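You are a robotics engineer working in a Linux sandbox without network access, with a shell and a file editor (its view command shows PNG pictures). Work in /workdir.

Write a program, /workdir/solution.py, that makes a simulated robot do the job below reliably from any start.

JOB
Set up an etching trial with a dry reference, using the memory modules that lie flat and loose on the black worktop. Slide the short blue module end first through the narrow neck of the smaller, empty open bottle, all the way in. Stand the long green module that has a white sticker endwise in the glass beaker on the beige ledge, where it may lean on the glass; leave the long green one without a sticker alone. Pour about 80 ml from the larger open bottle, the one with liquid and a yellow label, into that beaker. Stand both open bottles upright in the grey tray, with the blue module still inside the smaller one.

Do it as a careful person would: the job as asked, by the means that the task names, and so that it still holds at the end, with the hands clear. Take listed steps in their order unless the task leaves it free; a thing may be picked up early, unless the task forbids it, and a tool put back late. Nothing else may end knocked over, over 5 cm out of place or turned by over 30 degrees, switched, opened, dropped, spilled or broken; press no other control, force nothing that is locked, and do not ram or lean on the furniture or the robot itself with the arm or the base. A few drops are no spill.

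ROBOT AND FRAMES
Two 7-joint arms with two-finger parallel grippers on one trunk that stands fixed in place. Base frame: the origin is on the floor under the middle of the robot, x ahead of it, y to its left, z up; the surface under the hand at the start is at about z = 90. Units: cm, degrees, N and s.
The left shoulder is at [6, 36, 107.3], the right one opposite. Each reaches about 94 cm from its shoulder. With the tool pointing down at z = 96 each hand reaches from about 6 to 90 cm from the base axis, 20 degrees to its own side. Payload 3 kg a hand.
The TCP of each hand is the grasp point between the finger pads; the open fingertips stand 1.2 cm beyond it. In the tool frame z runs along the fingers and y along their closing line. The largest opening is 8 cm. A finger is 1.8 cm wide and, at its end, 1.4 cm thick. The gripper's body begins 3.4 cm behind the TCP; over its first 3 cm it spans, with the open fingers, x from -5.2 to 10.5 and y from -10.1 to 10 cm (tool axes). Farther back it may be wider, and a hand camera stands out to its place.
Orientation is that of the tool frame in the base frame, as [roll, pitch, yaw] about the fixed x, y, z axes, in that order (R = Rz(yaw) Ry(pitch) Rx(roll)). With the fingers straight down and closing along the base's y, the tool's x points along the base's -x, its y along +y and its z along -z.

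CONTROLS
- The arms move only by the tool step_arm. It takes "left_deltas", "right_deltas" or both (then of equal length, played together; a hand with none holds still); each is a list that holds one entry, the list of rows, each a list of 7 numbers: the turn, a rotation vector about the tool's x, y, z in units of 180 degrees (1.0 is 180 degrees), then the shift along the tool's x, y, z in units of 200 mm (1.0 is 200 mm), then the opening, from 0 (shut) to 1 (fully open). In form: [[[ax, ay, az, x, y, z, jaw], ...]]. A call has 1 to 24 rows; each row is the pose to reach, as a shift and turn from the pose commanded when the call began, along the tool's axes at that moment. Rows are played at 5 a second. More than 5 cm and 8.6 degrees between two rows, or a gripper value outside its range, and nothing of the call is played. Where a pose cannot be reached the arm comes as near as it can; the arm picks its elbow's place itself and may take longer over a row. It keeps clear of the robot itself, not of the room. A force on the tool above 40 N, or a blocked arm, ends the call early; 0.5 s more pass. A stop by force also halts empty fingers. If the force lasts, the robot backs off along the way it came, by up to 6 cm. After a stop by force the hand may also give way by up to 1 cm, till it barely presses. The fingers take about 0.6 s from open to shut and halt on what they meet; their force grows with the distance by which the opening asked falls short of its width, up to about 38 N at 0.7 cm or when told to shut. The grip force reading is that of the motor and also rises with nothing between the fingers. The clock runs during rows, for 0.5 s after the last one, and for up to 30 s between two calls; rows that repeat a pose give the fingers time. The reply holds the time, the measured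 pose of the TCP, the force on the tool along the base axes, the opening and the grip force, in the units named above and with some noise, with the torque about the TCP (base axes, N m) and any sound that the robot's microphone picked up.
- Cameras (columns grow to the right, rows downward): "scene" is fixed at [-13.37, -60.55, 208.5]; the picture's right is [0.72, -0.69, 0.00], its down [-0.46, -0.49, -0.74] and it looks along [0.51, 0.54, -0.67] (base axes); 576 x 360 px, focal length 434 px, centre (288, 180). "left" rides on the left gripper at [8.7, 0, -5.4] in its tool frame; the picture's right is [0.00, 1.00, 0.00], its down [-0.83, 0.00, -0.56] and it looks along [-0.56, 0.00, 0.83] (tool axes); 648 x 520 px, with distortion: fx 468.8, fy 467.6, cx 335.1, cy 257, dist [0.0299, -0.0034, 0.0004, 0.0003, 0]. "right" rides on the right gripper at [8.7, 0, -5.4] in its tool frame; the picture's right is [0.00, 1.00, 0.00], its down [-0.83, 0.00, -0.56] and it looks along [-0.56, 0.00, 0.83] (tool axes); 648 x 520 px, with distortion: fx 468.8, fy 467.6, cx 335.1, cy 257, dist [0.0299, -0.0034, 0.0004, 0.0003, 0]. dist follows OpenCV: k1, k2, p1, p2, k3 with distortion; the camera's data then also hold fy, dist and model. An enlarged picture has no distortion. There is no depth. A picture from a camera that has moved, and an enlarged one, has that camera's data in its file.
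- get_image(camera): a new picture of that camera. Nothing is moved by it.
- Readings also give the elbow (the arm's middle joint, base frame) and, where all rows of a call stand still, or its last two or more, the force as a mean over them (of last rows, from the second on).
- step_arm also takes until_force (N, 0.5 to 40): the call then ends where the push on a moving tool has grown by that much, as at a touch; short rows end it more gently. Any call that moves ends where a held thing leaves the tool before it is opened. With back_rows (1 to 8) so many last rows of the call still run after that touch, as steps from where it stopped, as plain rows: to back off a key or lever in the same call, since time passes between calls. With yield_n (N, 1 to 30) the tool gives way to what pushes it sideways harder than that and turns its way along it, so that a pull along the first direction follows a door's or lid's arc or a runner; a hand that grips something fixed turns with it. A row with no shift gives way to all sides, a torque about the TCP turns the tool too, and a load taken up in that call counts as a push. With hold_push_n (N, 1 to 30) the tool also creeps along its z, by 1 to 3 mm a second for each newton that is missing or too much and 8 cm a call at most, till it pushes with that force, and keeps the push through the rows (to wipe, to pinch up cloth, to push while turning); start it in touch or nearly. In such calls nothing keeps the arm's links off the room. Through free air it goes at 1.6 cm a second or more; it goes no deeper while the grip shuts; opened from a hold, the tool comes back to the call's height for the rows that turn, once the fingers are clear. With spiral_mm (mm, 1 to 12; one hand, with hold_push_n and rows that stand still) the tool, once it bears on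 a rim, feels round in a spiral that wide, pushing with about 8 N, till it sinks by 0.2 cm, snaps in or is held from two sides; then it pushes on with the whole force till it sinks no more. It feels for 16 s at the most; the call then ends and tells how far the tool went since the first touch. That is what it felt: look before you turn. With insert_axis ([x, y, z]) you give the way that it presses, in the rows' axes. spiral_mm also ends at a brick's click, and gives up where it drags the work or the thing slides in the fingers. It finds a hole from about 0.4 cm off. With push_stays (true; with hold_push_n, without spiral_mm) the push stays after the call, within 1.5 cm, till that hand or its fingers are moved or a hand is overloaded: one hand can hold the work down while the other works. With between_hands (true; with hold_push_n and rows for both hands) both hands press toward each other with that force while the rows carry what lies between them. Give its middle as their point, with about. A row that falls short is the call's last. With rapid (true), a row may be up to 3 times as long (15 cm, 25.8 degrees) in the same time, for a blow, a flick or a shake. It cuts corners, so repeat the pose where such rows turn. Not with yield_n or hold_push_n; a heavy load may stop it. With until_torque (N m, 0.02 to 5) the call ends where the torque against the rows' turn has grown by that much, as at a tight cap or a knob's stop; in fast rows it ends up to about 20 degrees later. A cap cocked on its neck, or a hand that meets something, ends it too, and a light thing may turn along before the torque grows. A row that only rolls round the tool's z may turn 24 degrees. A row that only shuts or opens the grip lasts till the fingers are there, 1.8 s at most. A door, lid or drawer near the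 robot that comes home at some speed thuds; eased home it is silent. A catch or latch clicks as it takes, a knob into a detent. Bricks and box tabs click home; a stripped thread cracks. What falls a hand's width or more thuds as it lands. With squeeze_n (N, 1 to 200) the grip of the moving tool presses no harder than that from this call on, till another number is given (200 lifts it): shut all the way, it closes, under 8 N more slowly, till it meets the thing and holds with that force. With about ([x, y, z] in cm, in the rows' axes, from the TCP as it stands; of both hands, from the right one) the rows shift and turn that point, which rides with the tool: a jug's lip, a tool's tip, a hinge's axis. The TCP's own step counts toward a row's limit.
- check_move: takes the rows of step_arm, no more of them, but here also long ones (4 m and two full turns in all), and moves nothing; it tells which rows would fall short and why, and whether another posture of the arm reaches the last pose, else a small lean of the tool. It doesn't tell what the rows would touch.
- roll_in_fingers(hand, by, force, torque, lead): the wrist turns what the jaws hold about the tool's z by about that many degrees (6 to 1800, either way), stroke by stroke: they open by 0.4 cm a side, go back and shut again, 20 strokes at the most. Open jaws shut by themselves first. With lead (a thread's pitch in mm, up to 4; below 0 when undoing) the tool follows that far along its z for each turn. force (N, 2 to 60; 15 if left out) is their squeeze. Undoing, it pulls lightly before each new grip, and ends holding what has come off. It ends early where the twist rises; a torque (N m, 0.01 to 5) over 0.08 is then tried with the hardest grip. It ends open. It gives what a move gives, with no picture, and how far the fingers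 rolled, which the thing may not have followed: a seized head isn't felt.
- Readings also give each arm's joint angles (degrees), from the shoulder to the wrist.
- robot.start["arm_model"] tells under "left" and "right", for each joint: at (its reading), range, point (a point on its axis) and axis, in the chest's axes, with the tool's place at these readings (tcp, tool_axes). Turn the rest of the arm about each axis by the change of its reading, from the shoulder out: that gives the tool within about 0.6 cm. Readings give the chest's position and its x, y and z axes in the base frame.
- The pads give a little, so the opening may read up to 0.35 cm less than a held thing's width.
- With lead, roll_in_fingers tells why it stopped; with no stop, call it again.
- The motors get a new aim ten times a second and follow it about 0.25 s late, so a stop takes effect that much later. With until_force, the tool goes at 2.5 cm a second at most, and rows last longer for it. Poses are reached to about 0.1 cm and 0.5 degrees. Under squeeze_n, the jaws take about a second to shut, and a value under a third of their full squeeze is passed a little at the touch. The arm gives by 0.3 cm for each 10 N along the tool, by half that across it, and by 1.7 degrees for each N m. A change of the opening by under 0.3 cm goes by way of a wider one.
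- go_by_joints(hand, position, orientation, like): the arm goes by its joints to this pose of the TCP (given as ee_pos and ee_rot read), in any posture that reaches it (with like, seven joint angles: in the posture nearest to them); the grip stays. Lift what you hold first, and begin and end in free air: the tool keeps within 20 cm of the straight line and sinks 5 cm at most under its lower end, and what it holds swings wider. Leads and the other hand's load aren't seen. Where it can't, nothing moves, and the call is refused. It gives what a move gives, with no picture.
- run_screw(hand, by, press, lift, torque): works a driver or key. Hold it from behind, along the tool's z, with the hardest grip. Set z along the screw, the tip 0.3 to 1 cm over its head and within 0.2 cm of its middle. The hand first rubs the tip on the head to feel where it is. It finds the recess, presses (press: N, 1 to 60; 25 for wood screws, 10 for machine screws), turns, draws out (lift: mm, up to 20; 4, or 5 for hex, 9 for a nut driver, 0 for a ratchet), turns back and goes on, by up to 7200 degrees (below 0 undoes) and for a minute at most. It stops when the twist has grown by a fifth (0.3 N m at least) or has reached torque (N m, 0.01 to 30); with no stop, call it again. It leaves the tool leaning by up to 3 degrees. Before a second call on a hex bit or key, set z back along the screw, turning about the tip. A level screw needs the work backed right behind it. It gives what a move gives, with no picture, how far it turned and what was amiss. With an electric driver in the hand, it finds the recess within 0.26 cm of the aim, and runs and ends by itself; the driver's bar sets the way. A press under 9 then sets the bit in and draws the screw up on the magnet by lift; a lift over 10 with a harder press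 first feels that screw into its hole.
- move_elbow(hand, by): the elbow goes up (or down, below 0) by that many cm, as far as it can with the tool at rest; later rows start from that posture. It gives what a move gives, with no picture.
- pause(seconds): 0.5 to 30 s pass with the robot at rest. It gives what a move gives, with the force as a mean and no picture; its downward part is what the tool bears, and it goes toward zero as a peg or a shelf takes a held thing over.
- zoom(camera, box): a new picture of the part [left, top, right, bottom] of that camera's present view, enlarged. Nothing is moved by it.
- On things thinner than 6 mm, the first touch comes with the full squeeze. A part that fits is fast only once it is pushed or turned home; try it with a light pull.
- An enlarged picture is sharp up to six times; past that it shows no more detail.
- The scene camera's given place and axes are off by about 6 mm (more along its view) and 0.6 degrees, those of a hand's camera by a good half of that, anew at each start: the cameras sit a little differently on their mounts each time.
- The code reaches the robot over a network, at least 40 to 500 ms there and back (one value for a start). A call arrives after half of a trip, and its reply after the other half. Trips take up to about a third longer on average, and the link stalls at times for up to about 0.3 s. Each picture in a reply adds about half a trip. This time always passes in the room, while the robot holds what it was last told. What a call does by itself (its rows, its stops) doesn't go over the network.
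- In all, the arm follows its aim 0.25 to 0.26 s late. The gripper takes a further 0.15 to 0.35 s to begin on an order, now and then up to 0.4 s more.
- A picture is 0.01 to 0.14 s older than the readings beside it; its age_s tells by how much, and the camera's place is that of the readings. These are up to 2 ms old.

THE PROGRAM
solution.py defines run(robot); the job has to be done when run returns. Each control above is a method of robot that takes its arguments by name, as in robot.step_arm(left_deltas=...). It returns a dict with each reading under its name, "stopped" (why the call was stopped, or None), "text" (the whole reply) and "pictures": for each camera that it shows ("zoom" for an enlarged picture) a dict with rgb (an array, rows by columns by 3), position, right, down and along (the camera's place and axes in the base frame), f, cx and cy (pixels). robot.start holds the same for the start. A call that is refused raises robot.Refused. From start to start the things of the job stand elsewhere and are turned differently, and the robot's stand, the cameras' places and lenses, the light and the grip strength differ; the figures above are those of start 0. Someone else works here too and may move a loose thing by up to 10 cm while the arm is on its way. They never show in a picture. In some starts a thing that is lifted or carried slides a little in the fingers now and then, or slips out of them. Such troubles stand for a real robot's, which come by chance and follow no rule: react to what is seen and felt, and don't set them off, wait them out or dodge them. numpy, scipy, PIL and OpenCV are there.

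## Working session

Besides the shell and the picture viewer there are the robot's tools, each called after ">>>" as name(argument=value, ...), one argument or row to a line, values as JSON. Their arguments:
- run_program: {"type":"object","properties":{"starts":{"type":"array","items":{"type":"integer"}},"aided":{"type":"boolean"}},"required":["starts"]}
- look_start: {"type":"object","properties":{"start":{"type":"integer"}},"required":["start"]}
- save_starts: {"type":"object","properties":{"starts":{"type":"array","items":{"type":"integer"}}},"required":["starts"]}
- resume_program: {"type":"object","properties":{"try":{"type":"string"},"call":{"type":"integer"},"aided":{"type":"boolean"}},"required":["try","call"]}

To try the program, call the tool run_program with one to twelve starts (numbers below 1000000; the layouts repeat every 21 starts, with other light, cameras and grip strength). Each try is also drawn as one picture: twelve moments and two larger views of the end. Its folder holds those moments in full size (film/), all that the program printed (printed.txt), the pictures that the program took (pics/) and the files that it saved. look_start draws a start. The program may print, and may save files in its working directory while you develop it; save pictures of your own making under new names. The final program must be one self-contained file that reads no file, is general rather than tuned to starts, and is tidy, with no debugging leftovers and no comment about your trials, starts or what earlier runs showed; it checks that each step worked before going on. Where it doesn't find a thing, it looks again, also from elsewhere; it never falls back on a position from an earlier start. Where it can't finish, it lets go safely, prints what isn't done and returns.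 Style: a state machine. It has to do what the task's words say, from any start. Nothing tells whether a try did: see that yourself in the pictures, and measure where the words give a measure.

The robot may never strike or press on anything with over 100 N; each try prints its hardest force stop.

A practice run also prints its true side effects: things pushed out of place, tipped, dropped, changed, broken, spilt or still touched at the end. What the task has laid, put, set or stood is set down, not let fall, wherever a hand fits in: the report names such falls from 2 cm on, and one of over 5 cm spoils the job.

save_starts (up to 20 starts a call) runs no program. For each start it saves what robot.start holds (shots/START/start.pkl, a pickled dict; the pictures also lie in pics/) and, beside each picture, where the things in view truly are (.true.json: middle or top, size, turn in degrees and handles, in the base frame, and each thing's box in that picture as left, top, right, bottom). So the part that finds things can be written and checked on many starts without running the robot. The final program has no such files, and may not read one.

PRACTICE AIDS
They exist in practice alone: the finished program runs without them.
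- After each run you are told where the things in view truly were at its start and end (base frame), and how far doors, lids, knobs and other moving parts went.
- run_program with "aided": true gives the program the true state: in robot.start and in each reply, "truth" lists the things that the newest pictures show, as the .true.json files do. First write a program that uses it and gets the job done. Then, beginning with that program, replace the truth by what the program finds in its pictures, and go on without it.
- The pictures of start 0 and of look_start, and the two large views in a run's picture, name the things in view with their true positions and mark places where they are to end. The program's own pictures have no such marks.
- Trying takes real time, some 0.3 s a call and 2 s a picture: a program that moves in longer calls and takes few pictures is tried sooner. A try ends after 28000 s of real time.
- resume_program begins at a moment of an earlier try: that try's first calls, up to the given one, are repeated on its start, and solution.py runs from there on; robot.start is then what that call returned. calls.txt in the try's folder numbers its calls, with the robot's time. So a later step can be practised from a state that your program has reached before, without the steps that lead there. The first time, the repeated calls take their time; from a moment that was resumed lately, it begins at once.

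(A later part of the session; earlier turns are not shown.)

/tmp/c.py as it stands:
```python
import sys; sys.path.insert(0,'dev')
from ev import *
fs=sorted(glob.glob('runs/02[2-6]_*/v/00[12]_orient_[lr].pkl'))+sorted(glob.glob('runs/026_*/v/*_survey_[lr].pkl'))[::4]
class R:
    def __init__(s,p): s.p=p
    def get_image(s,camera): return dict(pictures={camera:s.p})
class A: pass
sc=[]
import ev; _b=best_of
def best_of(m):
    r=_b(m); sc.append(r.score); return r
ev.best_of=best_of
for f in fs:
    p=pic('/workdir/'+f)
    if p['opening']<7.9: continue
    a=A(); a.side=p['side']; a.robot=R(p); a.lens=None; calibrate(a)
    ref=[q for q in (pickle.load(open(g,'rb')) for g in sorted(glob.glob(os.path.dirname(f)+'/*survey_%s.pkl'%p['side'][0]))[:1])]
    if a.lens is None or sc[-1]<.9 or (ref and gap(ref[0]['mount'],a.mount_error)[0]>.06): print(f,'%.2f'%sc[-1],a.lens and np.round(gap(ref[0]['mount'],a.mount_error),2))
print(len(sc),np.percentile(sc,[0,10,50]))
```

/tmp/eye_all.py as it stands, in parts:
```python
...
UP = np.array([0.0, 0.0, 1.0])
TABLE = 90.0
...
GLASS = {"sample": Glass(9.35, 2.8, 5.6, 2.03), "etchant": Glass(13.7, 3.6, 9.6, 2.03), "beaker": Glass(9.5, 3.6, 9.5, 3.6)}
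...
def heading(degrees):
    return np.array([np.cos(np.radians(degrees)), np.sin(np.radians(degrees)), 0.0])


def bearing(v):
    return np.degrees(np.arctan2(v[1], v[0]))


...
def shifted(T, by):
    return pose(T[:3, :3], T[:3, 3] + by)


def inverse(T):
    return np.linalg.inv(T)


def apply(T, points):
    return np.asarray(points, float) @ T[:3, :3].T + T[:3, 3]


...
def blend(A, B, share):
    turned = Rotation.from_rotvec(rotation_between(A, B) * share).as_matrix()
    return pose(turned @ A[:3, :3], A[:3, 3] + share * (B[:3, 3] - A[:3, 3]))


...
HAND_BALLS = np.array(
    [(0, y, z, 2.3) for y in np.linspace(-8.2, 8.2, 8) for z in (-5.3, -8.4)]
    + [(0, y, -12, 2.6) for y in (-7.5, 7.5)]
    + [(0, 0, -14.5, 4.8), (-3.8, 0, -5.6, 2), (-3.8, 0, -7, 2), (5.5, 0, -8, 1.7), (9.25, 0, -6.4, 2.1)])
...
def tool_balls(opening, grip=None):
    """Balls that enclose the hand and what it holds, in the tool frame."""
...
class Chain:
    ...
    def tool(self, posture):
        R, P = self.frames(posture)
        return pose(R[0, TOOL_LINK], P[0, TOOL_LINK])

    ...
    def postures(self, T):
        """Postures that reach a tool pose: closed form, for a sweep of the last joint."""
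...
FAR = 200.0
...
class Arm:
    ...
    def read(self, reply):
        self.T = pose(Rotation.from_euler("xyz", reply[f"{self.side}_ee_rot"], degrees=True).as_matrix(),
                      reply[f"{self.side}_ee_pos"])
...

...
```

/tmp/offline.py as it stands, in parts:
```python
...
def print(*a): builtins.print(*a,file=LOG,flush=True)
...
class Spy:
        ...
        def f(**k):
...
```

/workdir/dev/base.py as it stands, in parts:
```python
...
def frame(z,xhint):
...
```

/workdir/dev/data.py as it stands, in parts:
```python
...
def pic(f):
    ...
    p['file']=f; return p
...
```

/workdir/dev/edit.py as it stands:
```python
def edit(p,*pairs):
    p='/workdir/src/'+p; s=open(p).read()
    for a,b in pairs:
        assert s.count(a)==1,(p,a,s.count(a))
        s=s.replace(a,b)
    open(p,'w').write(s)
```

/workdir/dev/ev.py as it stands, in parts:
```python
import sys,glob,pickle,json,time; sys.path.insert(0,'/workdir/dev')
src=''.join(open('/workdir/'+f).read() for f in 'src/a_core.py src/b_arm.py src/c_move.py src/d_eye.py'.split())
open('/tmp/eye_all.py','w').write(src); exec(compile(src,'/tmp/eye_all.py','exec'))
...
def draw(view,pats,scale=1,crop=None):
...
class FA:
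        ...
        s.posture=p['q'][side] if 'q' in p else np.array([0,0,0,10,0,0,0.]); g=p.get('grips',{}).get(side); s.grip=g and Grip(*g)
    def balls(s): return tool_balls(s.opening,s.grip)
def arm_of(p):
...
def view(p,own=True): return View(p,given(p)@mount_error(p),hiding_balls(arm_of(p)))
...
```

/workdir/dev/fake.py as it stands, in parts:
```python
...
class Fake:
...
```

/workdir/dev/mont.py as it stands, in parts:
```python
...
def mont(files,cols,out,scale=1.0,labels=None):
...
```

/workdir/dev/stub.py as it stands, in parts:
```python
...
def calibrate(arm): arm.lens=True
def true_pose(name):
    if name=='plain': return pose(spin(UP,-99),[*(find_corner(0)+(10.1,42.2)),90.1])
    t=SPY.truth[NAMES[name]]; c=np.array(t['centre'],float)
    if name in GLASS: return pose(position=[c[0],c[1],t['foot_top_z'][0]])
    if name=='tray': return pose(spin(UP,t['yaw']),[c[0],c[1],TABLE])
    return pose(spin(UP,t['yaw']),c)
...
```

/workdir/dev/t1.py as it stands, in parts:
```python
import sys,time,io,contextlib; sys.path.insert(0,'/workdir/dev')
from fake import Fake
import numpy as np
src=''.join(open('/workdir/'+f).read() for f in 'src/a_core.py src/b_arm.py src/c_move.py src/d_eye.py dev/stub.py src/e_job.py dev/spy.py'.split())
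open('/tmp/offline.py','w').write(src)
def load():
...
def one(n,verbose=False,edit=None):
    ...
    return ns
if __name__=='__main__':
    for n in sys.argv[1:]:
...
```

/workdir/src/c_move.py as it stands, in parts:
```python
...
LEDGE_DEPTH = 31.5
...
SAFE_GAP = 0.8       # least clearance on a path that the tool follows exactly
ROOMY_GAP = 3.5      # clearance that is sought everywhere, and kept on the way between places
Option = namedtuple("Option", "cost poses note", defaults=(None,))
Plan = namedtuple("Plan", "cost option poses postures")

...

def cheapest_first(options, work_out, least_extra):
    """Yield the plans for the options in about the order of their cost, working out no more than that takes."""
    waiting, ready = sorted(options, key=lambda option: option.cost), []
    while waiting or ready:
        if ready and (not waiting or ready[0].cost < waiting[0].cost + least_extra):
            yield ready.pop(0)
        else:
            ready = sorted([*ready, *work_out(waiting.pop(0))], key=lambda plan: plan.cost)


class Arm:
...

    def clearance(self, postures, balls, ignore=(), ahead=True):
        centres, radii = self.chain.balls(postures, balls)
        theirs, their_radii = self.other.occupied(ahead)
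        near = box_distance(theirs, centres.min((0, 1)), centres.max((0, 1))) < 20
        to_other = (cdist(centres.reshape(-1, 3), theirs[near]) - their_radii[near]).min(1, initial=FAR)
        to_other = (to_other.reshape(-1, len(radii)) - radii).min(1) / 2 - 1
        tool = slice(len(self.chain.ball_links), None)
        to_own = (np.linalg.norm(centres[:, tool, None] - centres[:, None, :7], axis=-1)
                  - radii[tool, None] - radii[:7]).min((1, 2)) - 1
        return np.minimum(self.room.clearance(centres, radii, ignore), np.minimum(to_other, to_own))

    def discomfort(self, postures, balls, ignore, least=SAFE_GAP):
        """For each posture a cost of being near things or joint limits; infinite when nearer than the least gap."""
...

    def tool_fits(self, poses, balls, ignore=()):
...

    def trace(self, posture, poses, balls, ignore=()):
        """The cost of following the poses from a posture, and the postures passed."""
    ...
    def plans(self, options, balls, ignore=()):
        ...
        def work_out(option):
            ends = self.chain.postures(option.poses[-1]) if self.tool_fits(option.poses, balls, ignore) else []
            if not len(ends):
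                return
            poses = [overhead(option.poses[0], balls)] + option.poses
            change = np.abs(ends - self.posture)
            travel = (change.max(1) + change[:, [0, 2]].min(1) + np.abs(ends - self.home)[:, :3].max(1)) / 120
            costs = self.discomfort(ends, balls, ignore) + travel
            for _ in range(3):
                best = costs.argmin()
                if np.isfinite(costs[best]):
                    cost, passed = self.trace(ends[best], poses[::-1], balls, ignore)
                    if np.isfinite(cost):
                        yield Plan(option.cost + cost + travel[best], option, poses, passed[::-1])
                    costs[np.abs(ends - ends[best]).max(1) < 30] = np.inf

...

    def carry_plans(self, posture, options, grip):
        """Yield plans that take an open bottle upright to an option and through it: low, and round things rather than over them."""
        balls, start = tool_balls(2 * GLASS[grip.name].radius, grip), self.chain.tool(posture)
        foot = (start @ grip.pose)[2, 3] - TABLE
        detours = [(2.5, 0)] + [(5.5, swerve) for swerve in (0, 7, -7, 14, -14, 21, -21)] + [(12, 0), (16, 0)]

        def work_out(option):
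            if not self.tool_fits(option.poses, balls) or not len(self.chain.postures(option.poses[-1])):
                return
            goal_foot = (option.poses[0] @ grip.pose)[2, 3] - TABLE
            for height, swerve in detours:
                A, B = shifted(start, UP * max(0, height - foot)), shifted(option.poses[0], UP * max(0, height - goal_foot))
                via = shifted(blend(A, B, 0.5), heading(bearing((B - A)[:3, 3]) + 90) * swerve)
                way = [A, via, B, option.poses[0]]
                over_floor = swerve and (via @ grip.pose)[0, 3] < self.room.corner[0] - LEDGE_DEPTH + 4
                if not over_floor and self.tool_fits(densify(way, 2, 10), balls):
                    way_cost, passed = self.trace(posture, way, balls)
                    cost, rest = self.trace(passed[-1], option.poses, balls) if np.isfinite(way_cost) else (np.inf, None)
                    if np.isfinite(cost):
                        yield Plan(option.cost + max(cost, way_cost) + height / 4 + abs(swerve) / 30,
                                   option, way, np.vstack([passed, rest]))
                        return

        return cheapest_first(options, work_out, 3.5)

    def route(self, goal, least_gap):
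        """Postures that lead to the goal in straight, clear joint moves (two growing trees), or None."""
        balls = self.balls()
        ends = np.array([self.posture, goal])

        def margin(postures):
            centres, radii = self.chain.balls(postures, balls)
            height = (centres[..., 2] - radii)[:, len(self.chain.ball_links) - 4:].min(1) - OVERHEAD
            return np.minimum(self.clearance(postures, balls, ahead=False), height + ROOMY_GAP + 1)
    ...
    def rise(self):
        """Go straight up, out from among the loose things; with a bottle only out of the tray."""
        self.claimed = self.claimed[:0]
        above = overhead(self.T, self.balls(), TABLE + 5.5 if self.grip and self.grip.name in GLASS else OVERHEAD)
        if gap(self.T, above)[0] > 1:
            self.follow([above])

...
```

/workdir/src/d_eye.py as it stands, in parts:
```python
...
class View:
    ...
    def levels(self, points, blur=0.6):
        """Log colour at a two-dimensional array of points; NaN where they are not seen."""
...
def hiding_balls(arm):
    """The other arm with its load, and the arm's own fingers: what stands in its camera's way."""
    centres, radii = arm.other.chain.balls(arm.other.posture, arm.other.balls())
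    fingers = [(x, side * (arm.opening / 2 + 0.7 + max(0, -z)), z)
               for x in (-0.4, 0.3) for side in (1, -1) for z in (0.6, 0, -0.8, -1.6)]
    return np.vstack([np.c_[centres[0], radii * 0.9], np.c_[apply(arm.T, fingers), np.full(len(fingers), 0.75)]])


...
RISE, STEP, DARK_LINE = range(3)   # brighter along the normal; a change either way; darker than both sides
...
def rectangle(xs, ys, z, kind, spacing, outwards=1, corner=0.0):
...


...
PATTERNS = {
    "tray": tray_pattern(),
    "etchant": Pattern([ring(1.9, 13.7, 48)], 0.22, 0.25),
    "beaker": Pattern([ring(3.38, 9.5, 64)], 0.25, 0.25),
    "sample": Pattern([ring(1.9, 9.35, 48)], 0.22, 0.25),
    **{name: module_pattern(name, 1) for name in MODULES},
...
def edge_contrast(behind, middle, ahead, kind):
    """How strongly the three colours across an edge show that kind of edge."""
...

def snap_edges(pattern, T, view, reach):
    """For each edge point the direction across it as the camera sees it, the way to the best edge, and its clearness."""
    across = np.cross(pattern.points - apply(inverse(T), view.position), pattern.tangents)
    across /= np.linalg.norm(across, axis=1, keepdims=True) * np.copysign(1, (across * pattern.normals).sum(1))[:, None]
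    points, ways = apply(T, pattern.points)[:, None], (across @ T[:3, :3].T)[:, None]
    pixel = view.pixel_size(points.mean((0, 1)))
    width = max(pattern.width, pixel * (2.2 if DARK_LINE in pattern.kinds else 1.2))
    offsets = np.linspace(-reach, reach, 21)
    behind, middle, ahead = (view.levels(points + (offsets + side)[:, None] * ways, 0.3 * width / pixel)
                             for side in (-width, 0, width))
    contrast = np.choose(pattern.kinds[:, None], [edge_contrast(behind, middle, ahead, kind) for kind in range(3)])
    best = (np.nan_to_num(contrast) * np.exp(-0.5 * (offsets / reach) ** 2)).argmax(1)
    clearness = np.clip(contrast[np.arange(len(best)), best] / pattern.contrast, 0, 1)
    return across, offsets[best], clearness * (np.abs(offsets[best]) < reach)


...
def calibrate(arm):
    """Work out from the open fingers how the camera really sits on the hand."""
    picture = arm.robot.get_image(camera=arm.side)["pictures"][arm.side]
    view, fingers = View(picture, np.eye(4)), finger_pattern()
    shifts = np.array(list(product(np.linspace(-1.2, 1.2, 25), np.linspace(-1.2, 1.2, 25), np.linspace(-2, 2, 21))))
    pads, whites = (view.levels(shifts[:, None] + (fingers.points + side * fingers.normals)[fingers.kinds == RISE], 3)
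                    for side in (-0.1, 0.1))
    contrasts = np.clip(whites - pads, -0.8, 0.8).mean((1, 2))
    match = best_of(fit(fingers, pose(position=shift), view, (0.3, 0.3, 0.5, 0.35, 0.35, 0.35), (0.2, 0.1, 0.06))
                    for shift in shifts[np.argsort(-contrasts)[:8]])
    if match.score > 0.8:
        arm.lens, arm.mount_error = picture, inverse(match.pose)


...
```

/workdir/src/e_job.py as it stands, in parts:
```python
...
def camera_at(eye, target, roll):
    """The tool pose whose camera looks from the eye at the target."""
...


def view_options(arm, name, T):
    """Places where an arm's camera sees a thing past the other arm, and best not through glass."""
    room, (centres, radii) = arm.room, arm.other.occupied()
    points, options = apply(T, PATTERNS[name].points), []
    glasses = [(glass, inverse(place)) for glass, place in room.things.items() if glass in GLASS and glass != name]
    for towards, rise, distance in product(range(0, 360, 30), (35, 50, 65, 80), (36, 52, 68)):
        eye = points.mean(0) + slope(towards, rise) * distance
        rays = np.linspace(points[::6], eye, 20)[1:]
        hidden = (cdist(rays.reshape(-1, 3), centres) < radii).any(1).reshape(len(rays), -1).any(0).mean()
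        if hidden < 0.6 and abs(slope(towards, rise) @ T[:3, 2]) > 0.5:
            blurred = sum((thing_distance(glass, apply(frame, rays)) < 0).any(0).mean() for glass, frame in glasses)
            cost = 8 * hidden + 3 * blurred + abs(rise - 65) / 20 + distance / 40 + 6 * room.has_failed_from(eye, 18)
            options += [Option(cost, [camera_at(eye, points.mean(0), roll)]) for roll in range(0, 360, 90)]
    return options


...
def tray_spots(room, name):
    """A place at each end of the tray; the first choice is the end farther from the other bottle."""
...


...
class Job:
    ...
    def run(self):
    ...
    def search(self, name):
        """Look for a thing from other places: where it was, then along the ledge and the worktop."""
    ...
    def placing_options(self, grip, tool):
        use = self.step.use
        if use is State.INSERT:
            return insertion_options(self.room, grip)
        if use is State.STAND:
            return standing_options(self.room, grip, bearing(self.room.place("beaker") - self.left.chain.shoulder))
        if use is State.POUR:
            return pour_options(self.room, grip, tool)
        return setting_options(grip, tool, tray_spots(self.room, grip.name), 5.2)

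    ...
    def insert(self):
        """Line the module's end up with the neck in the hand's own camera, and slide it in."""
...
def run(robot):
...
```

```bash
cd /workdir; cat > /tmp/ed.py <<'EOF'
import sys; sys.path.insert(0,'dev')
from edit import edit
edit('d_eye.py',
('''    pads, whites = (view.levels(shifts[:, None] + (fingers.points + side * fingers.normals)[fingers.kinds == RISE], 3)
                    for side in (-0.1, 0.1))
    contrasts = np.clip(whites - pads, -0.8, 0.8).mean((1, 2))
''','''    across = ways_across(fingers, view.position)
    behind, ahead = (view.levels(shifts[:, None] + fingers.points + side * across, 3) for side in (-0.1, 0.1))
    contrasts = np.where(fingers.kinds == RISE, *(edge_contrast(behind, None, ahead, kind) for kind in (RISE, STEP)))
    best = np.argsort(-np.clip(contrasts, -0.8, 0.8).mean(1))[:8]
'''),
('''for shift in shifts[np.argsort(-contrasts)[:8]])''','''for shift in shifts[best])'''),
('''def snap_edges(pattern, T, view, reach):
    """For each edge point the direction across it as the camera sees it, the way to the best edge, and its clearness."""
    across = np.cross(pattern.points - apply(inverse(T), view.position), pattern.tangents)
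    across /= np.linalg.norm(across, axis=1, keepdims=True) * np.copysign(1, (across * pattern.normals).sum(1))[:, None]
''','''def ways_across(pattern, eye):
    """The direction across each edge point, as seen from a place in the pattern's frame."""
    across = np.cross(pattern.points - eye, pattern.tangents)
    return across / np.copysign(np.linalg.norm(across, axis=1), (across * pattern.normals).sum(1))[:, None]


def snap_edges(pattern, T, view, reach):
    """For each edge point the direction across it, the way to the best edge, and its clearness."""
    across = ways_across(pattern, apply(inverse(T), view.position))
'''))
EOF
python /tmp/ed.py; OMP_NUM_THREADS=1 timeout 550 python -u /tmp/c.py
cat > dev/heights.py <<'EOF'
import glob,re,sys
for d in sorted(glob.glob('/workdir/runs/%s_*'%sys.argv[1])):
    st=None; out=[]; z0=None; held=None
    for l in open(d+'/log.txt'):
        if l.startswith('=='):
            st=l.split()[1]
            if st in('pour','stow'): out.append([st,0])
        m=re.search(r'step (l|r).*\[([-\d.]+), ([-\d.]+), ([-\d.]+)\] F .* open ([\d.]+)',l)
        if m and st=='pick_bottle' and float(m[5])<7.5: z0=float(m[4])-2; held=m[1]
        if m and st in('pour','stow') and m[1]==held and float(m[5])<7.5 and (st=='stow' or out[-1][1]>=0):
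            out[-1][1]=max(out[-1][1],float(m[4])-z0)
        if 'pause' in l and st=='pour' and "'seconds': 5" in l: pass
    n=int(d.split('start')[1]); print(d[14:],'layout',n%21,' '.join('%s %.1f'%tuple(o) for o in out))
EOF
python dev/heights.py '02[236]'
```

```text
runs/022_start213/v/002_orient_r.pkl 0.62 None
runs/022_start214/v/002_orient_r.pkl 0.53 None
runs/022_start221/v/002_orient_r.pkl 0.64 None
runs/022_start223/v/002_orient_r.pkl 0.48 None
runs/022_start226/v/002_orient_r.pkl 0.56 None
runs/023_start214/v/002_orient_r.pkl 0.53 None
runs/023_start226/v/002_orient_r.pkl 0.54 None
runs/023_start231/v/002_orient_r.pkl 0.91 [0.07 0.63]
runs/023_start236/v/002_orient_r.pkl 0.74 None
runs/023_start239/v/001_orient_l.pkl 0.81 [1.06 0.45]
runs/023_start249/v/002_orient_r.pkl 0.92 [0.08 0.68]
runs/024_start231/v/002_orient_r.pkl 0.94 [0.07 0.58]
runs/024_start239/v/001_orient_l.pkl 0.81 [1.06 0.45]
runs/025_start239/v/001_orient_l.pkl 0.81 [1.07 0.49]
runs/025_start307/v/001_orient_l.pkl 0.70 None
runs/026_start214/v/002_orient_r.pkl 0.54 None
runs/026_start239/v/001_orient_l.pkl 0.81 [1.06 0.47]
runs/026_start311/v/001_orient_l.pkl 0.71 None
runs/026_start313/v/001_orient_l.pkl 0.99 [1.15 0.18]
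runs/026_start320/v/002_orient_r.pkl 0.73 None
runs/026_start322/v/002_orient_r.pkl 0.73 None
runs/026_start125/v/071_survey_r.pkl 0.94 [0.06 0.31]
runs/026_start214/v/009_survey_r.pkl 0.62 None
runs/026_start231/v/010_survey_r.pkl 0.80 None
runs/026_start231/v/189_survey_r.pkl 0.78 None
runs/026_start239/v/175_survey_l.pkl 0.78 None
runs/026_start318/v/296_survey_l.pkl 0.95 [0.06 0.28]
runs/026_start322/v/019_survey_r.pkl 0.82 [1.16 0.2 ]
117 [0.48 0.73 0.96]
022_start211 layout 1 pour 8.0 stow 5.5 stow 0.0 stow 16.1
022_start213 layout 3 pour 8.1 stow 12.1 stow 5.6
022_start214 layout 4 pour 8.1 stow 5.8 stow 0.0 stow 0.0 stow 0.0 stow 0.0 stow 0.0 stow 0.0
022_start217 layout 7 pour 7.8 stow 12.0 stow 16.1
022_start219 layout 9 pour 7.6 stow 5.5 stow 0.0 stow 0.0 stow 5.2
022_start221 layout 11 pour 8.3 stow 5.7 stow 5.2
022_start223 layout 13 pour 8.1 stow 5.6 stow 16.2
022_start224 layout 14 pour 8.1 stow 5.7 stow 5.3
022_start226 layout 16 
022_start227 layout 17 pour 8.2 stow 5.8 stow 5.4
023_start214 layout 4 pour 8.2 stow 5.7 stow 0.0 stow 5.3
023_start226 layout 16 pour 8.2 stow 5.4 stow 5.2
023_start231 layout 0 pour 9.0 pour 9.0 pour 9.1 pour 8.8 pour 8.9 pour 9.1
023_start233 layout 2 pour 8.1 stow 5.7 stow 5.5
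023_start236 layout 5 pour 8.3 stow 5.6 stow 5.1
023_start237 layout 6 pour 8.0 stow 5.5 stow 5.1
023_start239 layout 8 pour 8.7 stow 5.6 stow 5.3
023_start241 layout 10 pour 8.2 stow 12.2 stow 5.3
023_start243 layout 12 pour 8.1 stow 16.1 stow 5.4
023_start246 layout 15 pour 8.4 stow 5.3 stow 0.0 stow 5.7
023_start249 layout 18 pour 8.1 stow 5.6 stow 5.6
023_start251 layout 20 pour 8.4 stow 5.7 stow 5.2
026_start125 layout 20 pour 8.2 stow 5.7 stow 0.0 stow 5.5
026_start214 layout 4 pour 8.3 stow 5.6 stow 5.3 stow 5.5
026_start231 layout 0 pour 8.3 stow 4.3 stow 5.6 stow 5.4
026_start239 layout 8 pour 8.1 stow 5.7 stow 5.3
026_start311 layout 17 pour 8.1 stow 5.5 stow 5.1
026_start313 layout 19 
026_start316 layout 1 pour 8.3 stow 5.5 stow 0.0 stow 5.4
026_start318 layout 3 pour 8.3 stow 11.9 stow 15.5
026_start320 layout 5 pour 8.4 stow 5.5 stow 5.3
026_start322 layout 7 pour 2.6 pour 8.1 stow 5.7 stow 5.4 stow 5.2
```

```bash
cd /workdir; cat > /tmp/ed.py <<'EOF'
import sys; sys.path.insert(0,'dev')
from edit import edit
edit('d_eye.py',
('''np.argsort(-np.clip(contrasts, -0.8, 0.8).mean(1))[:8]''','''np.argsort(-np.nansum(np.clip(contrasts, -0.8, 0.8), 1))[:8]'''))
EOF
python /tmp/ed.py; sed -i 's/\[::4\]/[::2]/' /tmp/c.py; OMP_NUM_THREADS=1 timeout 550 python -u /tmp/c.py
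```

```text
runs/022_start214/v/002_orient_r.pkl 0.90 [0.01 0.04]
runs/022_start223/v/002_orient_r.pkl 0.97 [0.12 0.81]
runs/023_start214/v/002_orient_r.pkl 0.90 [0.01 0.04]
runs/026_start313/v/001_orient_l.pkl 0.99 [1.15 0.15]
runs/026_start125/v/071_survey_r.pkl 0.94 [0.06 0.31]
runs/026_start318/v/296_survey_l.pkl 0.95 [0.06 0.28]
150 [0.9  0.94 0.96]
```

```bash
cd /workdir; for d in runs/023_* runs/026_*; do grep -B3 "tray is not where" $d/log.txt | grep -E "zoom|near" | tr '\n' ' ' | sed "s|^|$d |"; grep -q "tray is not where" $d/log.txt && echo; done; cat > /tmp/c.py <<'EOF'
import sys; sys.path.insert(0,'dev')
from ev import *
ims=[];lab=[]
for d in sorted(glob.glob('runs/02[36]_*')):
    L=open(d+'/log.txt').read().split('\n')
    for i,l in enumerate(L):
        if l.startswith('  near tray') and (float(l.split()[2])<.56 or 'not where' in L[i+1]):
            n=int(L[i-1].split()[0]); p=pic('/workdir/'+glob.glob(d+'/v/%03d_*.pkl'%n)[0]); v=view(p)
            im=draw(v,[(PATTERNS['tray'],p['things']['tray'])]); im[v.free_depth<FAR,0]=255; ims.append(cv2.resize(im,(648,520))); lab.append(d[5:]+' %d '%n+l.split()[2])
mont(ims,3,'viz/a.png',.85,lab)
EOF
OMP_NUM_THREADS=1 python /tmp/c.py
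```

```text
runs/023_start214   183 zoom right   near tray 0.47 [ 0.04 -0.02 -0.01] 
runs/023_start246   173 zoom right   near tray 0.33 [ 9.96 -1.2  -0.  ] 
runs/026_start125   210 zoom right   near tray 0.46 [-0.05 -0.06 -0.02] 
runs/026_start316   185 zoom right   near tray 0.61 [ 7.74 -6.57 -0.  ] 
```

View /workdir/viz/a.png

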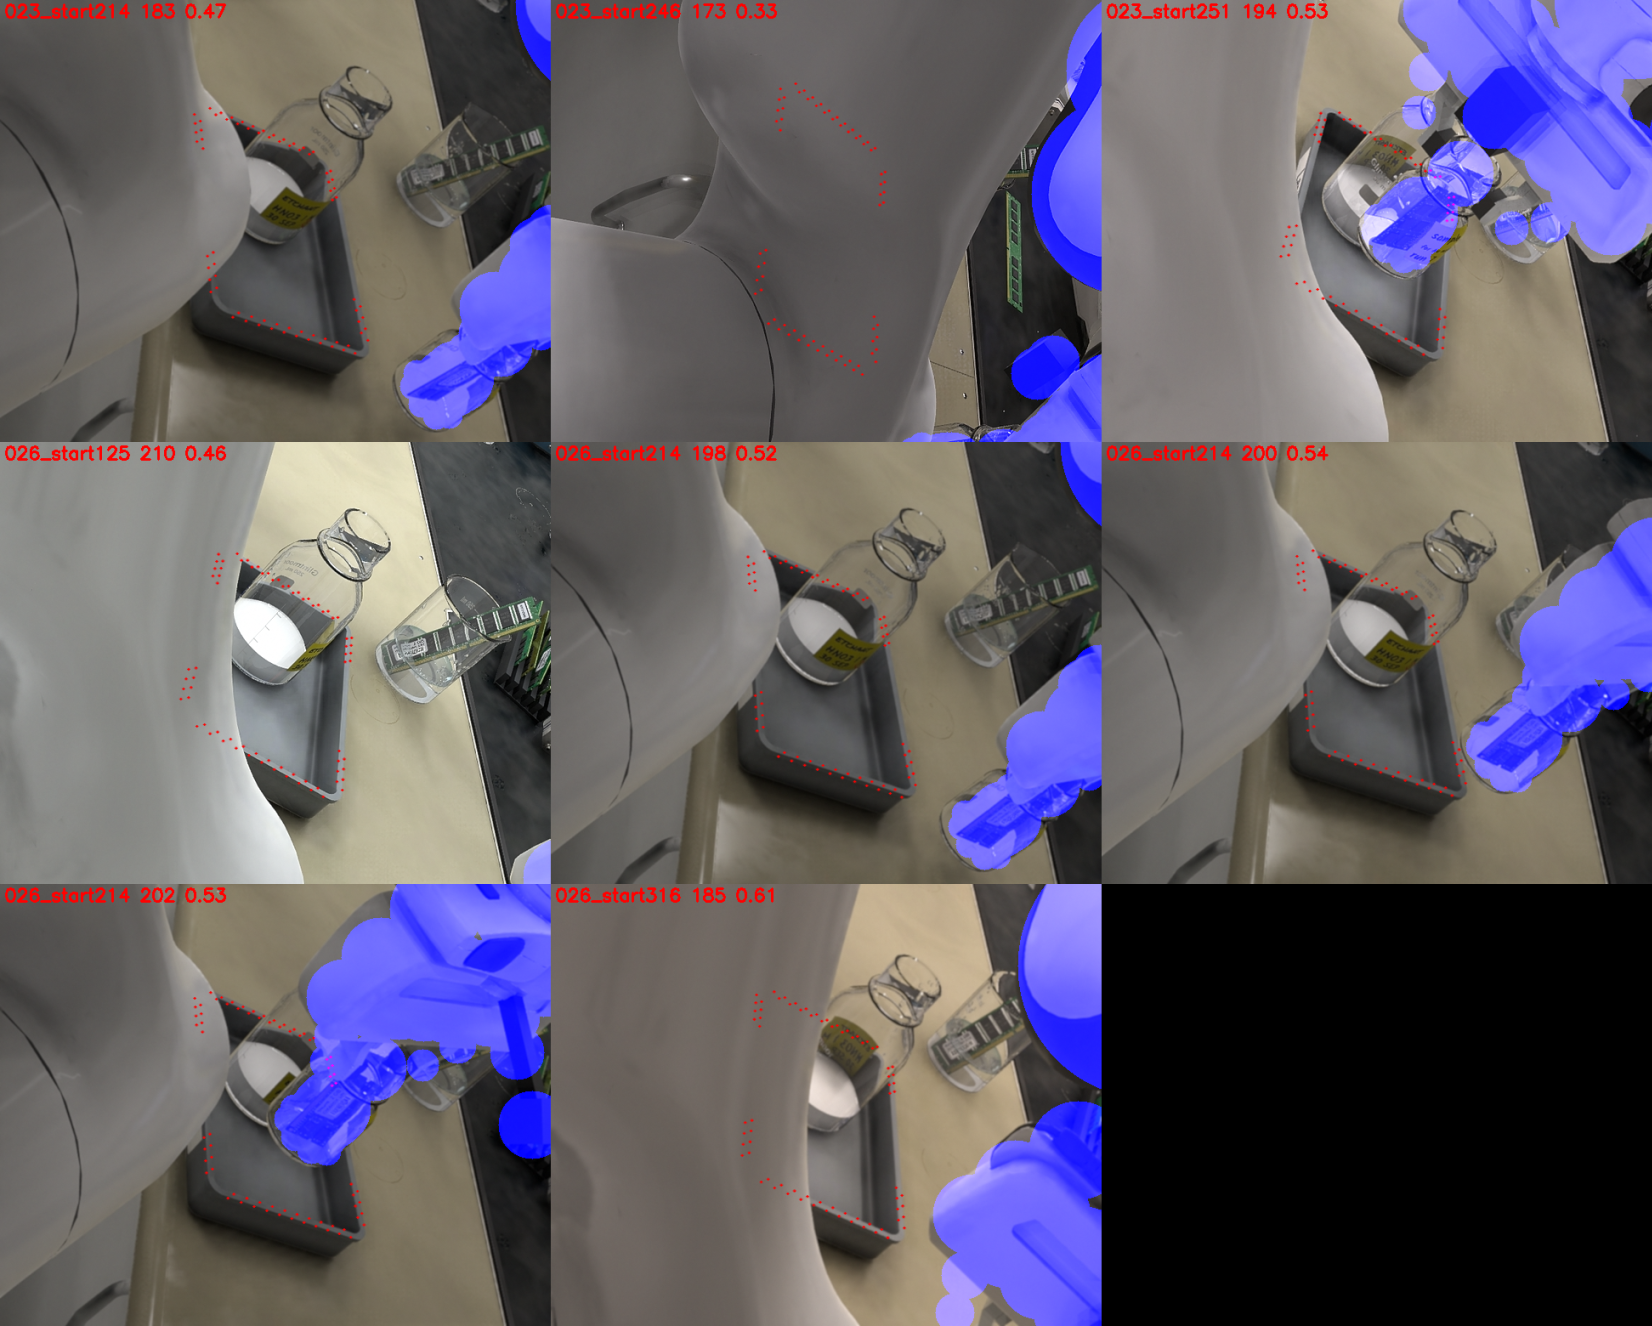

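```bash
cd /workdir; cat > /tmp/ed.py <<'EOF'
import sys; sys.path.insert(0,'dev')
from edit import edit
s=open('src/c_move.py').read()
a=s.index('    def carry_plans('); b=s.index('    def route(')
s=s[:a]+'''    def ways_round(self, A, B, balls):
        """Yield ways between two poses that bend once and have room for the tool, each with its cost."""
        shares, aside = np.linspace(0, 1, 25), heading(bearing((B - A)[:3, 3]) + 90)
        straight = np.array([apply(blend(A, B, share), balls[:, :3]) for share in shares])
        for bend, swerve in [(0.5, 0), *product((0.25, 0.5, 0.75), [*range(-21, 0, 3), *range(3, 22, 3)])]:
            via = shifted(blend(A, B, bend), aside * swerve)
            if not swerve or via[0, 3] > self.room.corner[0] - LEDGE_DEPTH + 4:   # never out over the floor
                offsets = np.interp(shares, (0, bend, 1), (0, swerve, 0))[:, None, None] * aside
                clearance = self.room.clearance(straight + offsets, balls[:, 3])
                nearness = np.maximum(ROOMY_GAP - clearance, 0)
                if clearance.min() >= SAFE_GAP:
                    yield nearness.max() + 3 * nearness.mean() + abs(swerve) / 10, [A, via, B]

    def carry_plans(self, posture, options, grip):
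        """Yield plans that take an open bottle upright to an option and through it: round things rather than over."""
        balls, start = tool_balls(2 * GLASS[grip.name].radius, grip), self.chain.tool(posture)

        def raised(T, height):
            return shifted(T, UP * max(0, TABLE + height - (T @ grip.pose)[2, 3]))

        def work_out(option):
            if not self.tool_fits(option.poses, balls) or not len(self.chain.postures(option.poses[-1])):
                return
            for height, height_cost in CARRY_HEIGHTS:
                ways = self.ways_round(raised(start, height), raised(option.poses[0], height), balls)
                for way_cost, way in sorted(ways, key=lambda entry: entry[0])[:3]:
                    cost, passed = self.trace(posture, way + option.poses, balls)
                    if np.isfinite(cost):
                        yield Plan(option.cost + height_cost + (cost + way_cost) / 2, option, way + option.poses[:1], passed)
                        return

        return cheapest_first(options, work_out, 3.0)

'''+s[b:]
open('src/c_move.py','w').write(s)
edit('c_move.py',
('''Option = namedtuple("Option", "cost poses note", defaults=(None,))
''','''OVER_RIM = 4.6       # height of a bottle's foot that clears the tray's rim
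CARRY_HEIGHTS = ((2.5, 0), (OVER_RIM, 1), (12, 8), (16, 11))   # with their costs
Option = namedtuple("Option", "cost poses note sight", defaults=(None, None))
'''),
('''def cheapest_first(''','''def hidden_share(sight, centres, radii):
    """The share of the lines of sight, given as points along them, that pass through a ball."""
    return (cdist(sight.reshape(-1, 3), centres) < radii).any(1).reshape(len(sight), -1).any(0).mean()


def cheapest_first('''),
('''    def clearance(self, postures, balls, ignore=(), ahead=True):''','''    def upper_arm(self, postures):
        """Centres and radii of the balls from the shoulder to the elbow, which may be in the camera's way."""
        centres, radii = self.chain.balls(postures, HAND_BALLS)
        return centres[:, :12], radii[:12]

    def clearance(self, postures, balls, ignore=(), ahead=True):'''),
('''            costs = self.discomfort(ends, balls, ignore) + travel
''','''            if option.sight is not None:
                places, radii = self.upper_arm(ends)
                travel += [10 * hidden_share(option.sight, centres, radii) for centres in places]
            costs = self.discomfort(ends, balls, ignore) + travel
'''),
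('''TABLE + 5.5 if self.grip''','''TABLE + OVER_RIM if self.grip'''))
edit('d_eye.py',
('''    """The other arm with its load, and the arm's own fingers: what stands in its camera's way."""
    centres, radii = arm.other.chain.balls(arm.other.posture, arm.other.balls())
''','''    """The other arm with its load, and an arm's own upper part and fingers: what stands in its camera's way."""
    links = arm.other.chain.balls(arm.other.posture, arm.other.balls()), arm.upper_arm(arm.posture)
'''),
('''    return np.vstack([np.c_[centres[0], radii * 0.9], np.c_[apply(arm.T, fingers), np.full(len(fingers), 0.75)]])''',
'''    return np.vstack([*(np.c_[centres[0], radii * 0.9] for centres, radii in links),
                      np.c_[apply(arm.T, fingers), np.full(len(fingers), 0.75)]])'''))
edit('e_job.py',
('''        hidden = (cdist(rays.reshape(-1, 3), centres) < radii).any(1).reshape(len(rays), -1).any(0).mean()
''','''        hidden = hidden_share(rays, centres, radii)
'''),
('''[Option(cost, [camera_at(eye, points.mean(0), roll)]) for''','''[Option(cost, [camera_at(eye, points.mean(0), roll)], sight=rays) for'''),
('''tray_spots(self.room, grip.name), 5.2)''','''tray_spots(self.room, grip.name), OVER_RIM - 0.2)'''))
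EOF
python /tmp/ed.py; sed -i 's/    def balls(s): return tool_balls(s.opening,s.grip)/&\n    upper_arm=Arm.upper_arm/' dev/ev.py; cat dev/all.sh; export OMP_NUM_THREADS=1; (for n in 3 12 1; do timeout 280 python -u dev/t1.py $n; done > /tmp/o1.txt 2>&1 &) ; for n in 7 13 10; do timeout 280 python -u dev/t1.py $n; done > /tmp/o2.txt 2>&1; cat /tmp/o1.txt /tmp/o2.txt
```

```text
#!/bin/sh
cd /workdir; export OMP_NUM_THREADS=1
timeout 570 python -u dev/t1.py 0 1 2 3 4 5 6 7 8 9 > /tmp/a.txt 2>&1 &
timeout 570 python -u dev/t1.py 10 11 12 13 14 15 16 17 18 19 20 > /tmp/b.txt 2>&1; wait; cat /tmp/a.txt /tmp/b.txt | sed 's/<The job is done.>/OK/'
12 |pi l c2.9 y72 p45 s26 |in l c1.5 y-90 p45 s41 |co |pi r c3.0 y81 p45 s39 |st r c3.6 y134 p25 s53 |co |pi l c1.0 y-149 p20 s41 |po l c2.0 y-150 p20 tw-30 h2 s30 |st l c10.8 y-179 p20 h12 s35 |pi r c3.1 y-120 p70 s18 |st r c4.1 y-150 p70 h2 s20 <The job is done.> <END real 183> go 85
7 |pi l c4.2 y72 p55 s14 |in l c1.2 y-90 p35 s67 |co |pi r c4.3 y81 p55 s28 |st r c3.3 y0 p55 s14 |co |pi l c1.0 y-120 p20 s39 |po l c2.5 y-120 p20 tw-30 h2 s16 |st l c6.1 y120 p20 h2 s43 |pi l c1.2 y59 p90 s25 |st l c3.7 y60 p90 h2 s37 <The job is done.> <END real 171> go 66
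13 |pi l c4.0 y72 p55 s15 |in l c1.3 y-90 p35 s46 |co |pi r c3.0 y81 p45 s33 |st r c3.0 y0 p65 s20 |co |pi l c2.2 y-105 p30 s38 |po l c3.5 y-135 p30 tw-30 h2 s13 |st l c4.6 y-134 p30 h3 s26 |pi r c1.2 y119 p90 s19 |st r c3.7 y120 p90 h2 s21 <The job is done.> <END real 233> go 74
10 |pi l c3.0 y72 p45 s30 |in l c1.2 y-90 p45 s55 |co |pi r c3.7 y81 p45 s39 |st r c3.3 y0 p65 s14 |co |pi l c0.9 y-135 p20 s53 |po l c2.3 y-135 p20 tw-30 h2 s16 |st l c10.7 y-149 p20 h12 s42 |pi r c1.4 y-120 p90 s20 |st r c3.7 y-119 p90 h2 s22 <The job is done.> <END real 110> go 67
```

```bash
cd /workdir; cat /tmp/o1.txt | cut -c1-330; cat > dev/t3.py <<'EOF'
import sys; sys.path.insert(0,'/workdir/dev')
import t1, numpy as np
def ed(f):
    ns=f.ns; init=ns['Job'].__init__
    def i(self,robot):
        init(self,robot); self.todo=list(ns['STEPS'][2:]); b=ns['true_pose']('beaker')[:3,3]; away=ns['bearing'](b-self.left.chain.shoulder)
        self.room.things['green']=ns['pose'](ns['axes'](ns['slope'](away+180,30),ns['slope'](away,60)),b+ns['heading'](away)*.8+ns['UP']*6.3)
    ns['Job'].__init__=i
if __name__=='__main__':
    for n in sys.argv[1:]: t1.one(int(n),False,ed)
EOF
cat > /tmp/p.py <<'EOF'
import sys; sys.path.insert(0,'/workdir/dev')
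import t1,t3,cProfile,pstats
cProfile.run('t1.one(3,False,t3.ed)','/tmp/prof'); pstats.Stats('/tmp/prof').sort_stats('cumtime').print_stats(22)
EOF
cat > /tmp/l.py <<'EOF'
import sys,json,cv2; sys.path.insert(0,'/workdir/dev')
import t1,numpy as np
from fake import Fake
from mont import mont
ims=[]
for n in range(21):
    ns=t1.load(); f=Fake(ns,n); ns['SPY']=ns['Spy'](f); im=np.full((260,420,3),255,np.uint8); c=ns['find_corner'](0)
    P=lambda p:(int(230-p[1]*4),int(260-(p[0]-5)*4))
    cv2.rectangle(im,P(c),P(c+(-31.5,110)),(200,230,240),-1)
    for g,col in (('sample',(255,0,0)),('etchant',(0,160,200)),('beaker',(0,150,0))): cv2.circle(im,P(ns['true_pose'](g)[:2,3]),int(ns['GLASS'][g].radius*4),col,-1)
    cv2.polylines(im,[np.array([P(p) for p in ns['apply'](ns['true_pose']('tray'),[(9.75,6.45,0),(9.75,-6.45,0),(-9.75,-6.45,0),(-9.75,6.45,0)])])],True,(0,0,0),2)
    for y in (36,-36): cv2.circle(im,P((6,y)),10,(120,120,120),-1)
    ims.append(im)
mont(ims,4,'viz/a.png',1,list(range(21)))
EOF
export OMP_NUM_THREADS=1; python /tmp/l.py; timeout 560 python /tmp/p.py | cut -c1-260 | head -40
```

```text
12 |pi l c2.9 y72 p45 s26 |in l c1.5 y-90 p45 s41 |co |pi r c3.0 y81 p45 s39 |st r c3.6 y134 p25 s53 |co |pi l c1.0 y-149 p20 s41 |po l c2.0 y-150 p20 tw-30 h2 s30 |st l c10.8 y-179 p20 h12 s35 |pi r c3.1 y-120 p70 s18 |st r c4.1 y-150 p70 h2 s20 <The job is done.> <END real 183> go 85
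```

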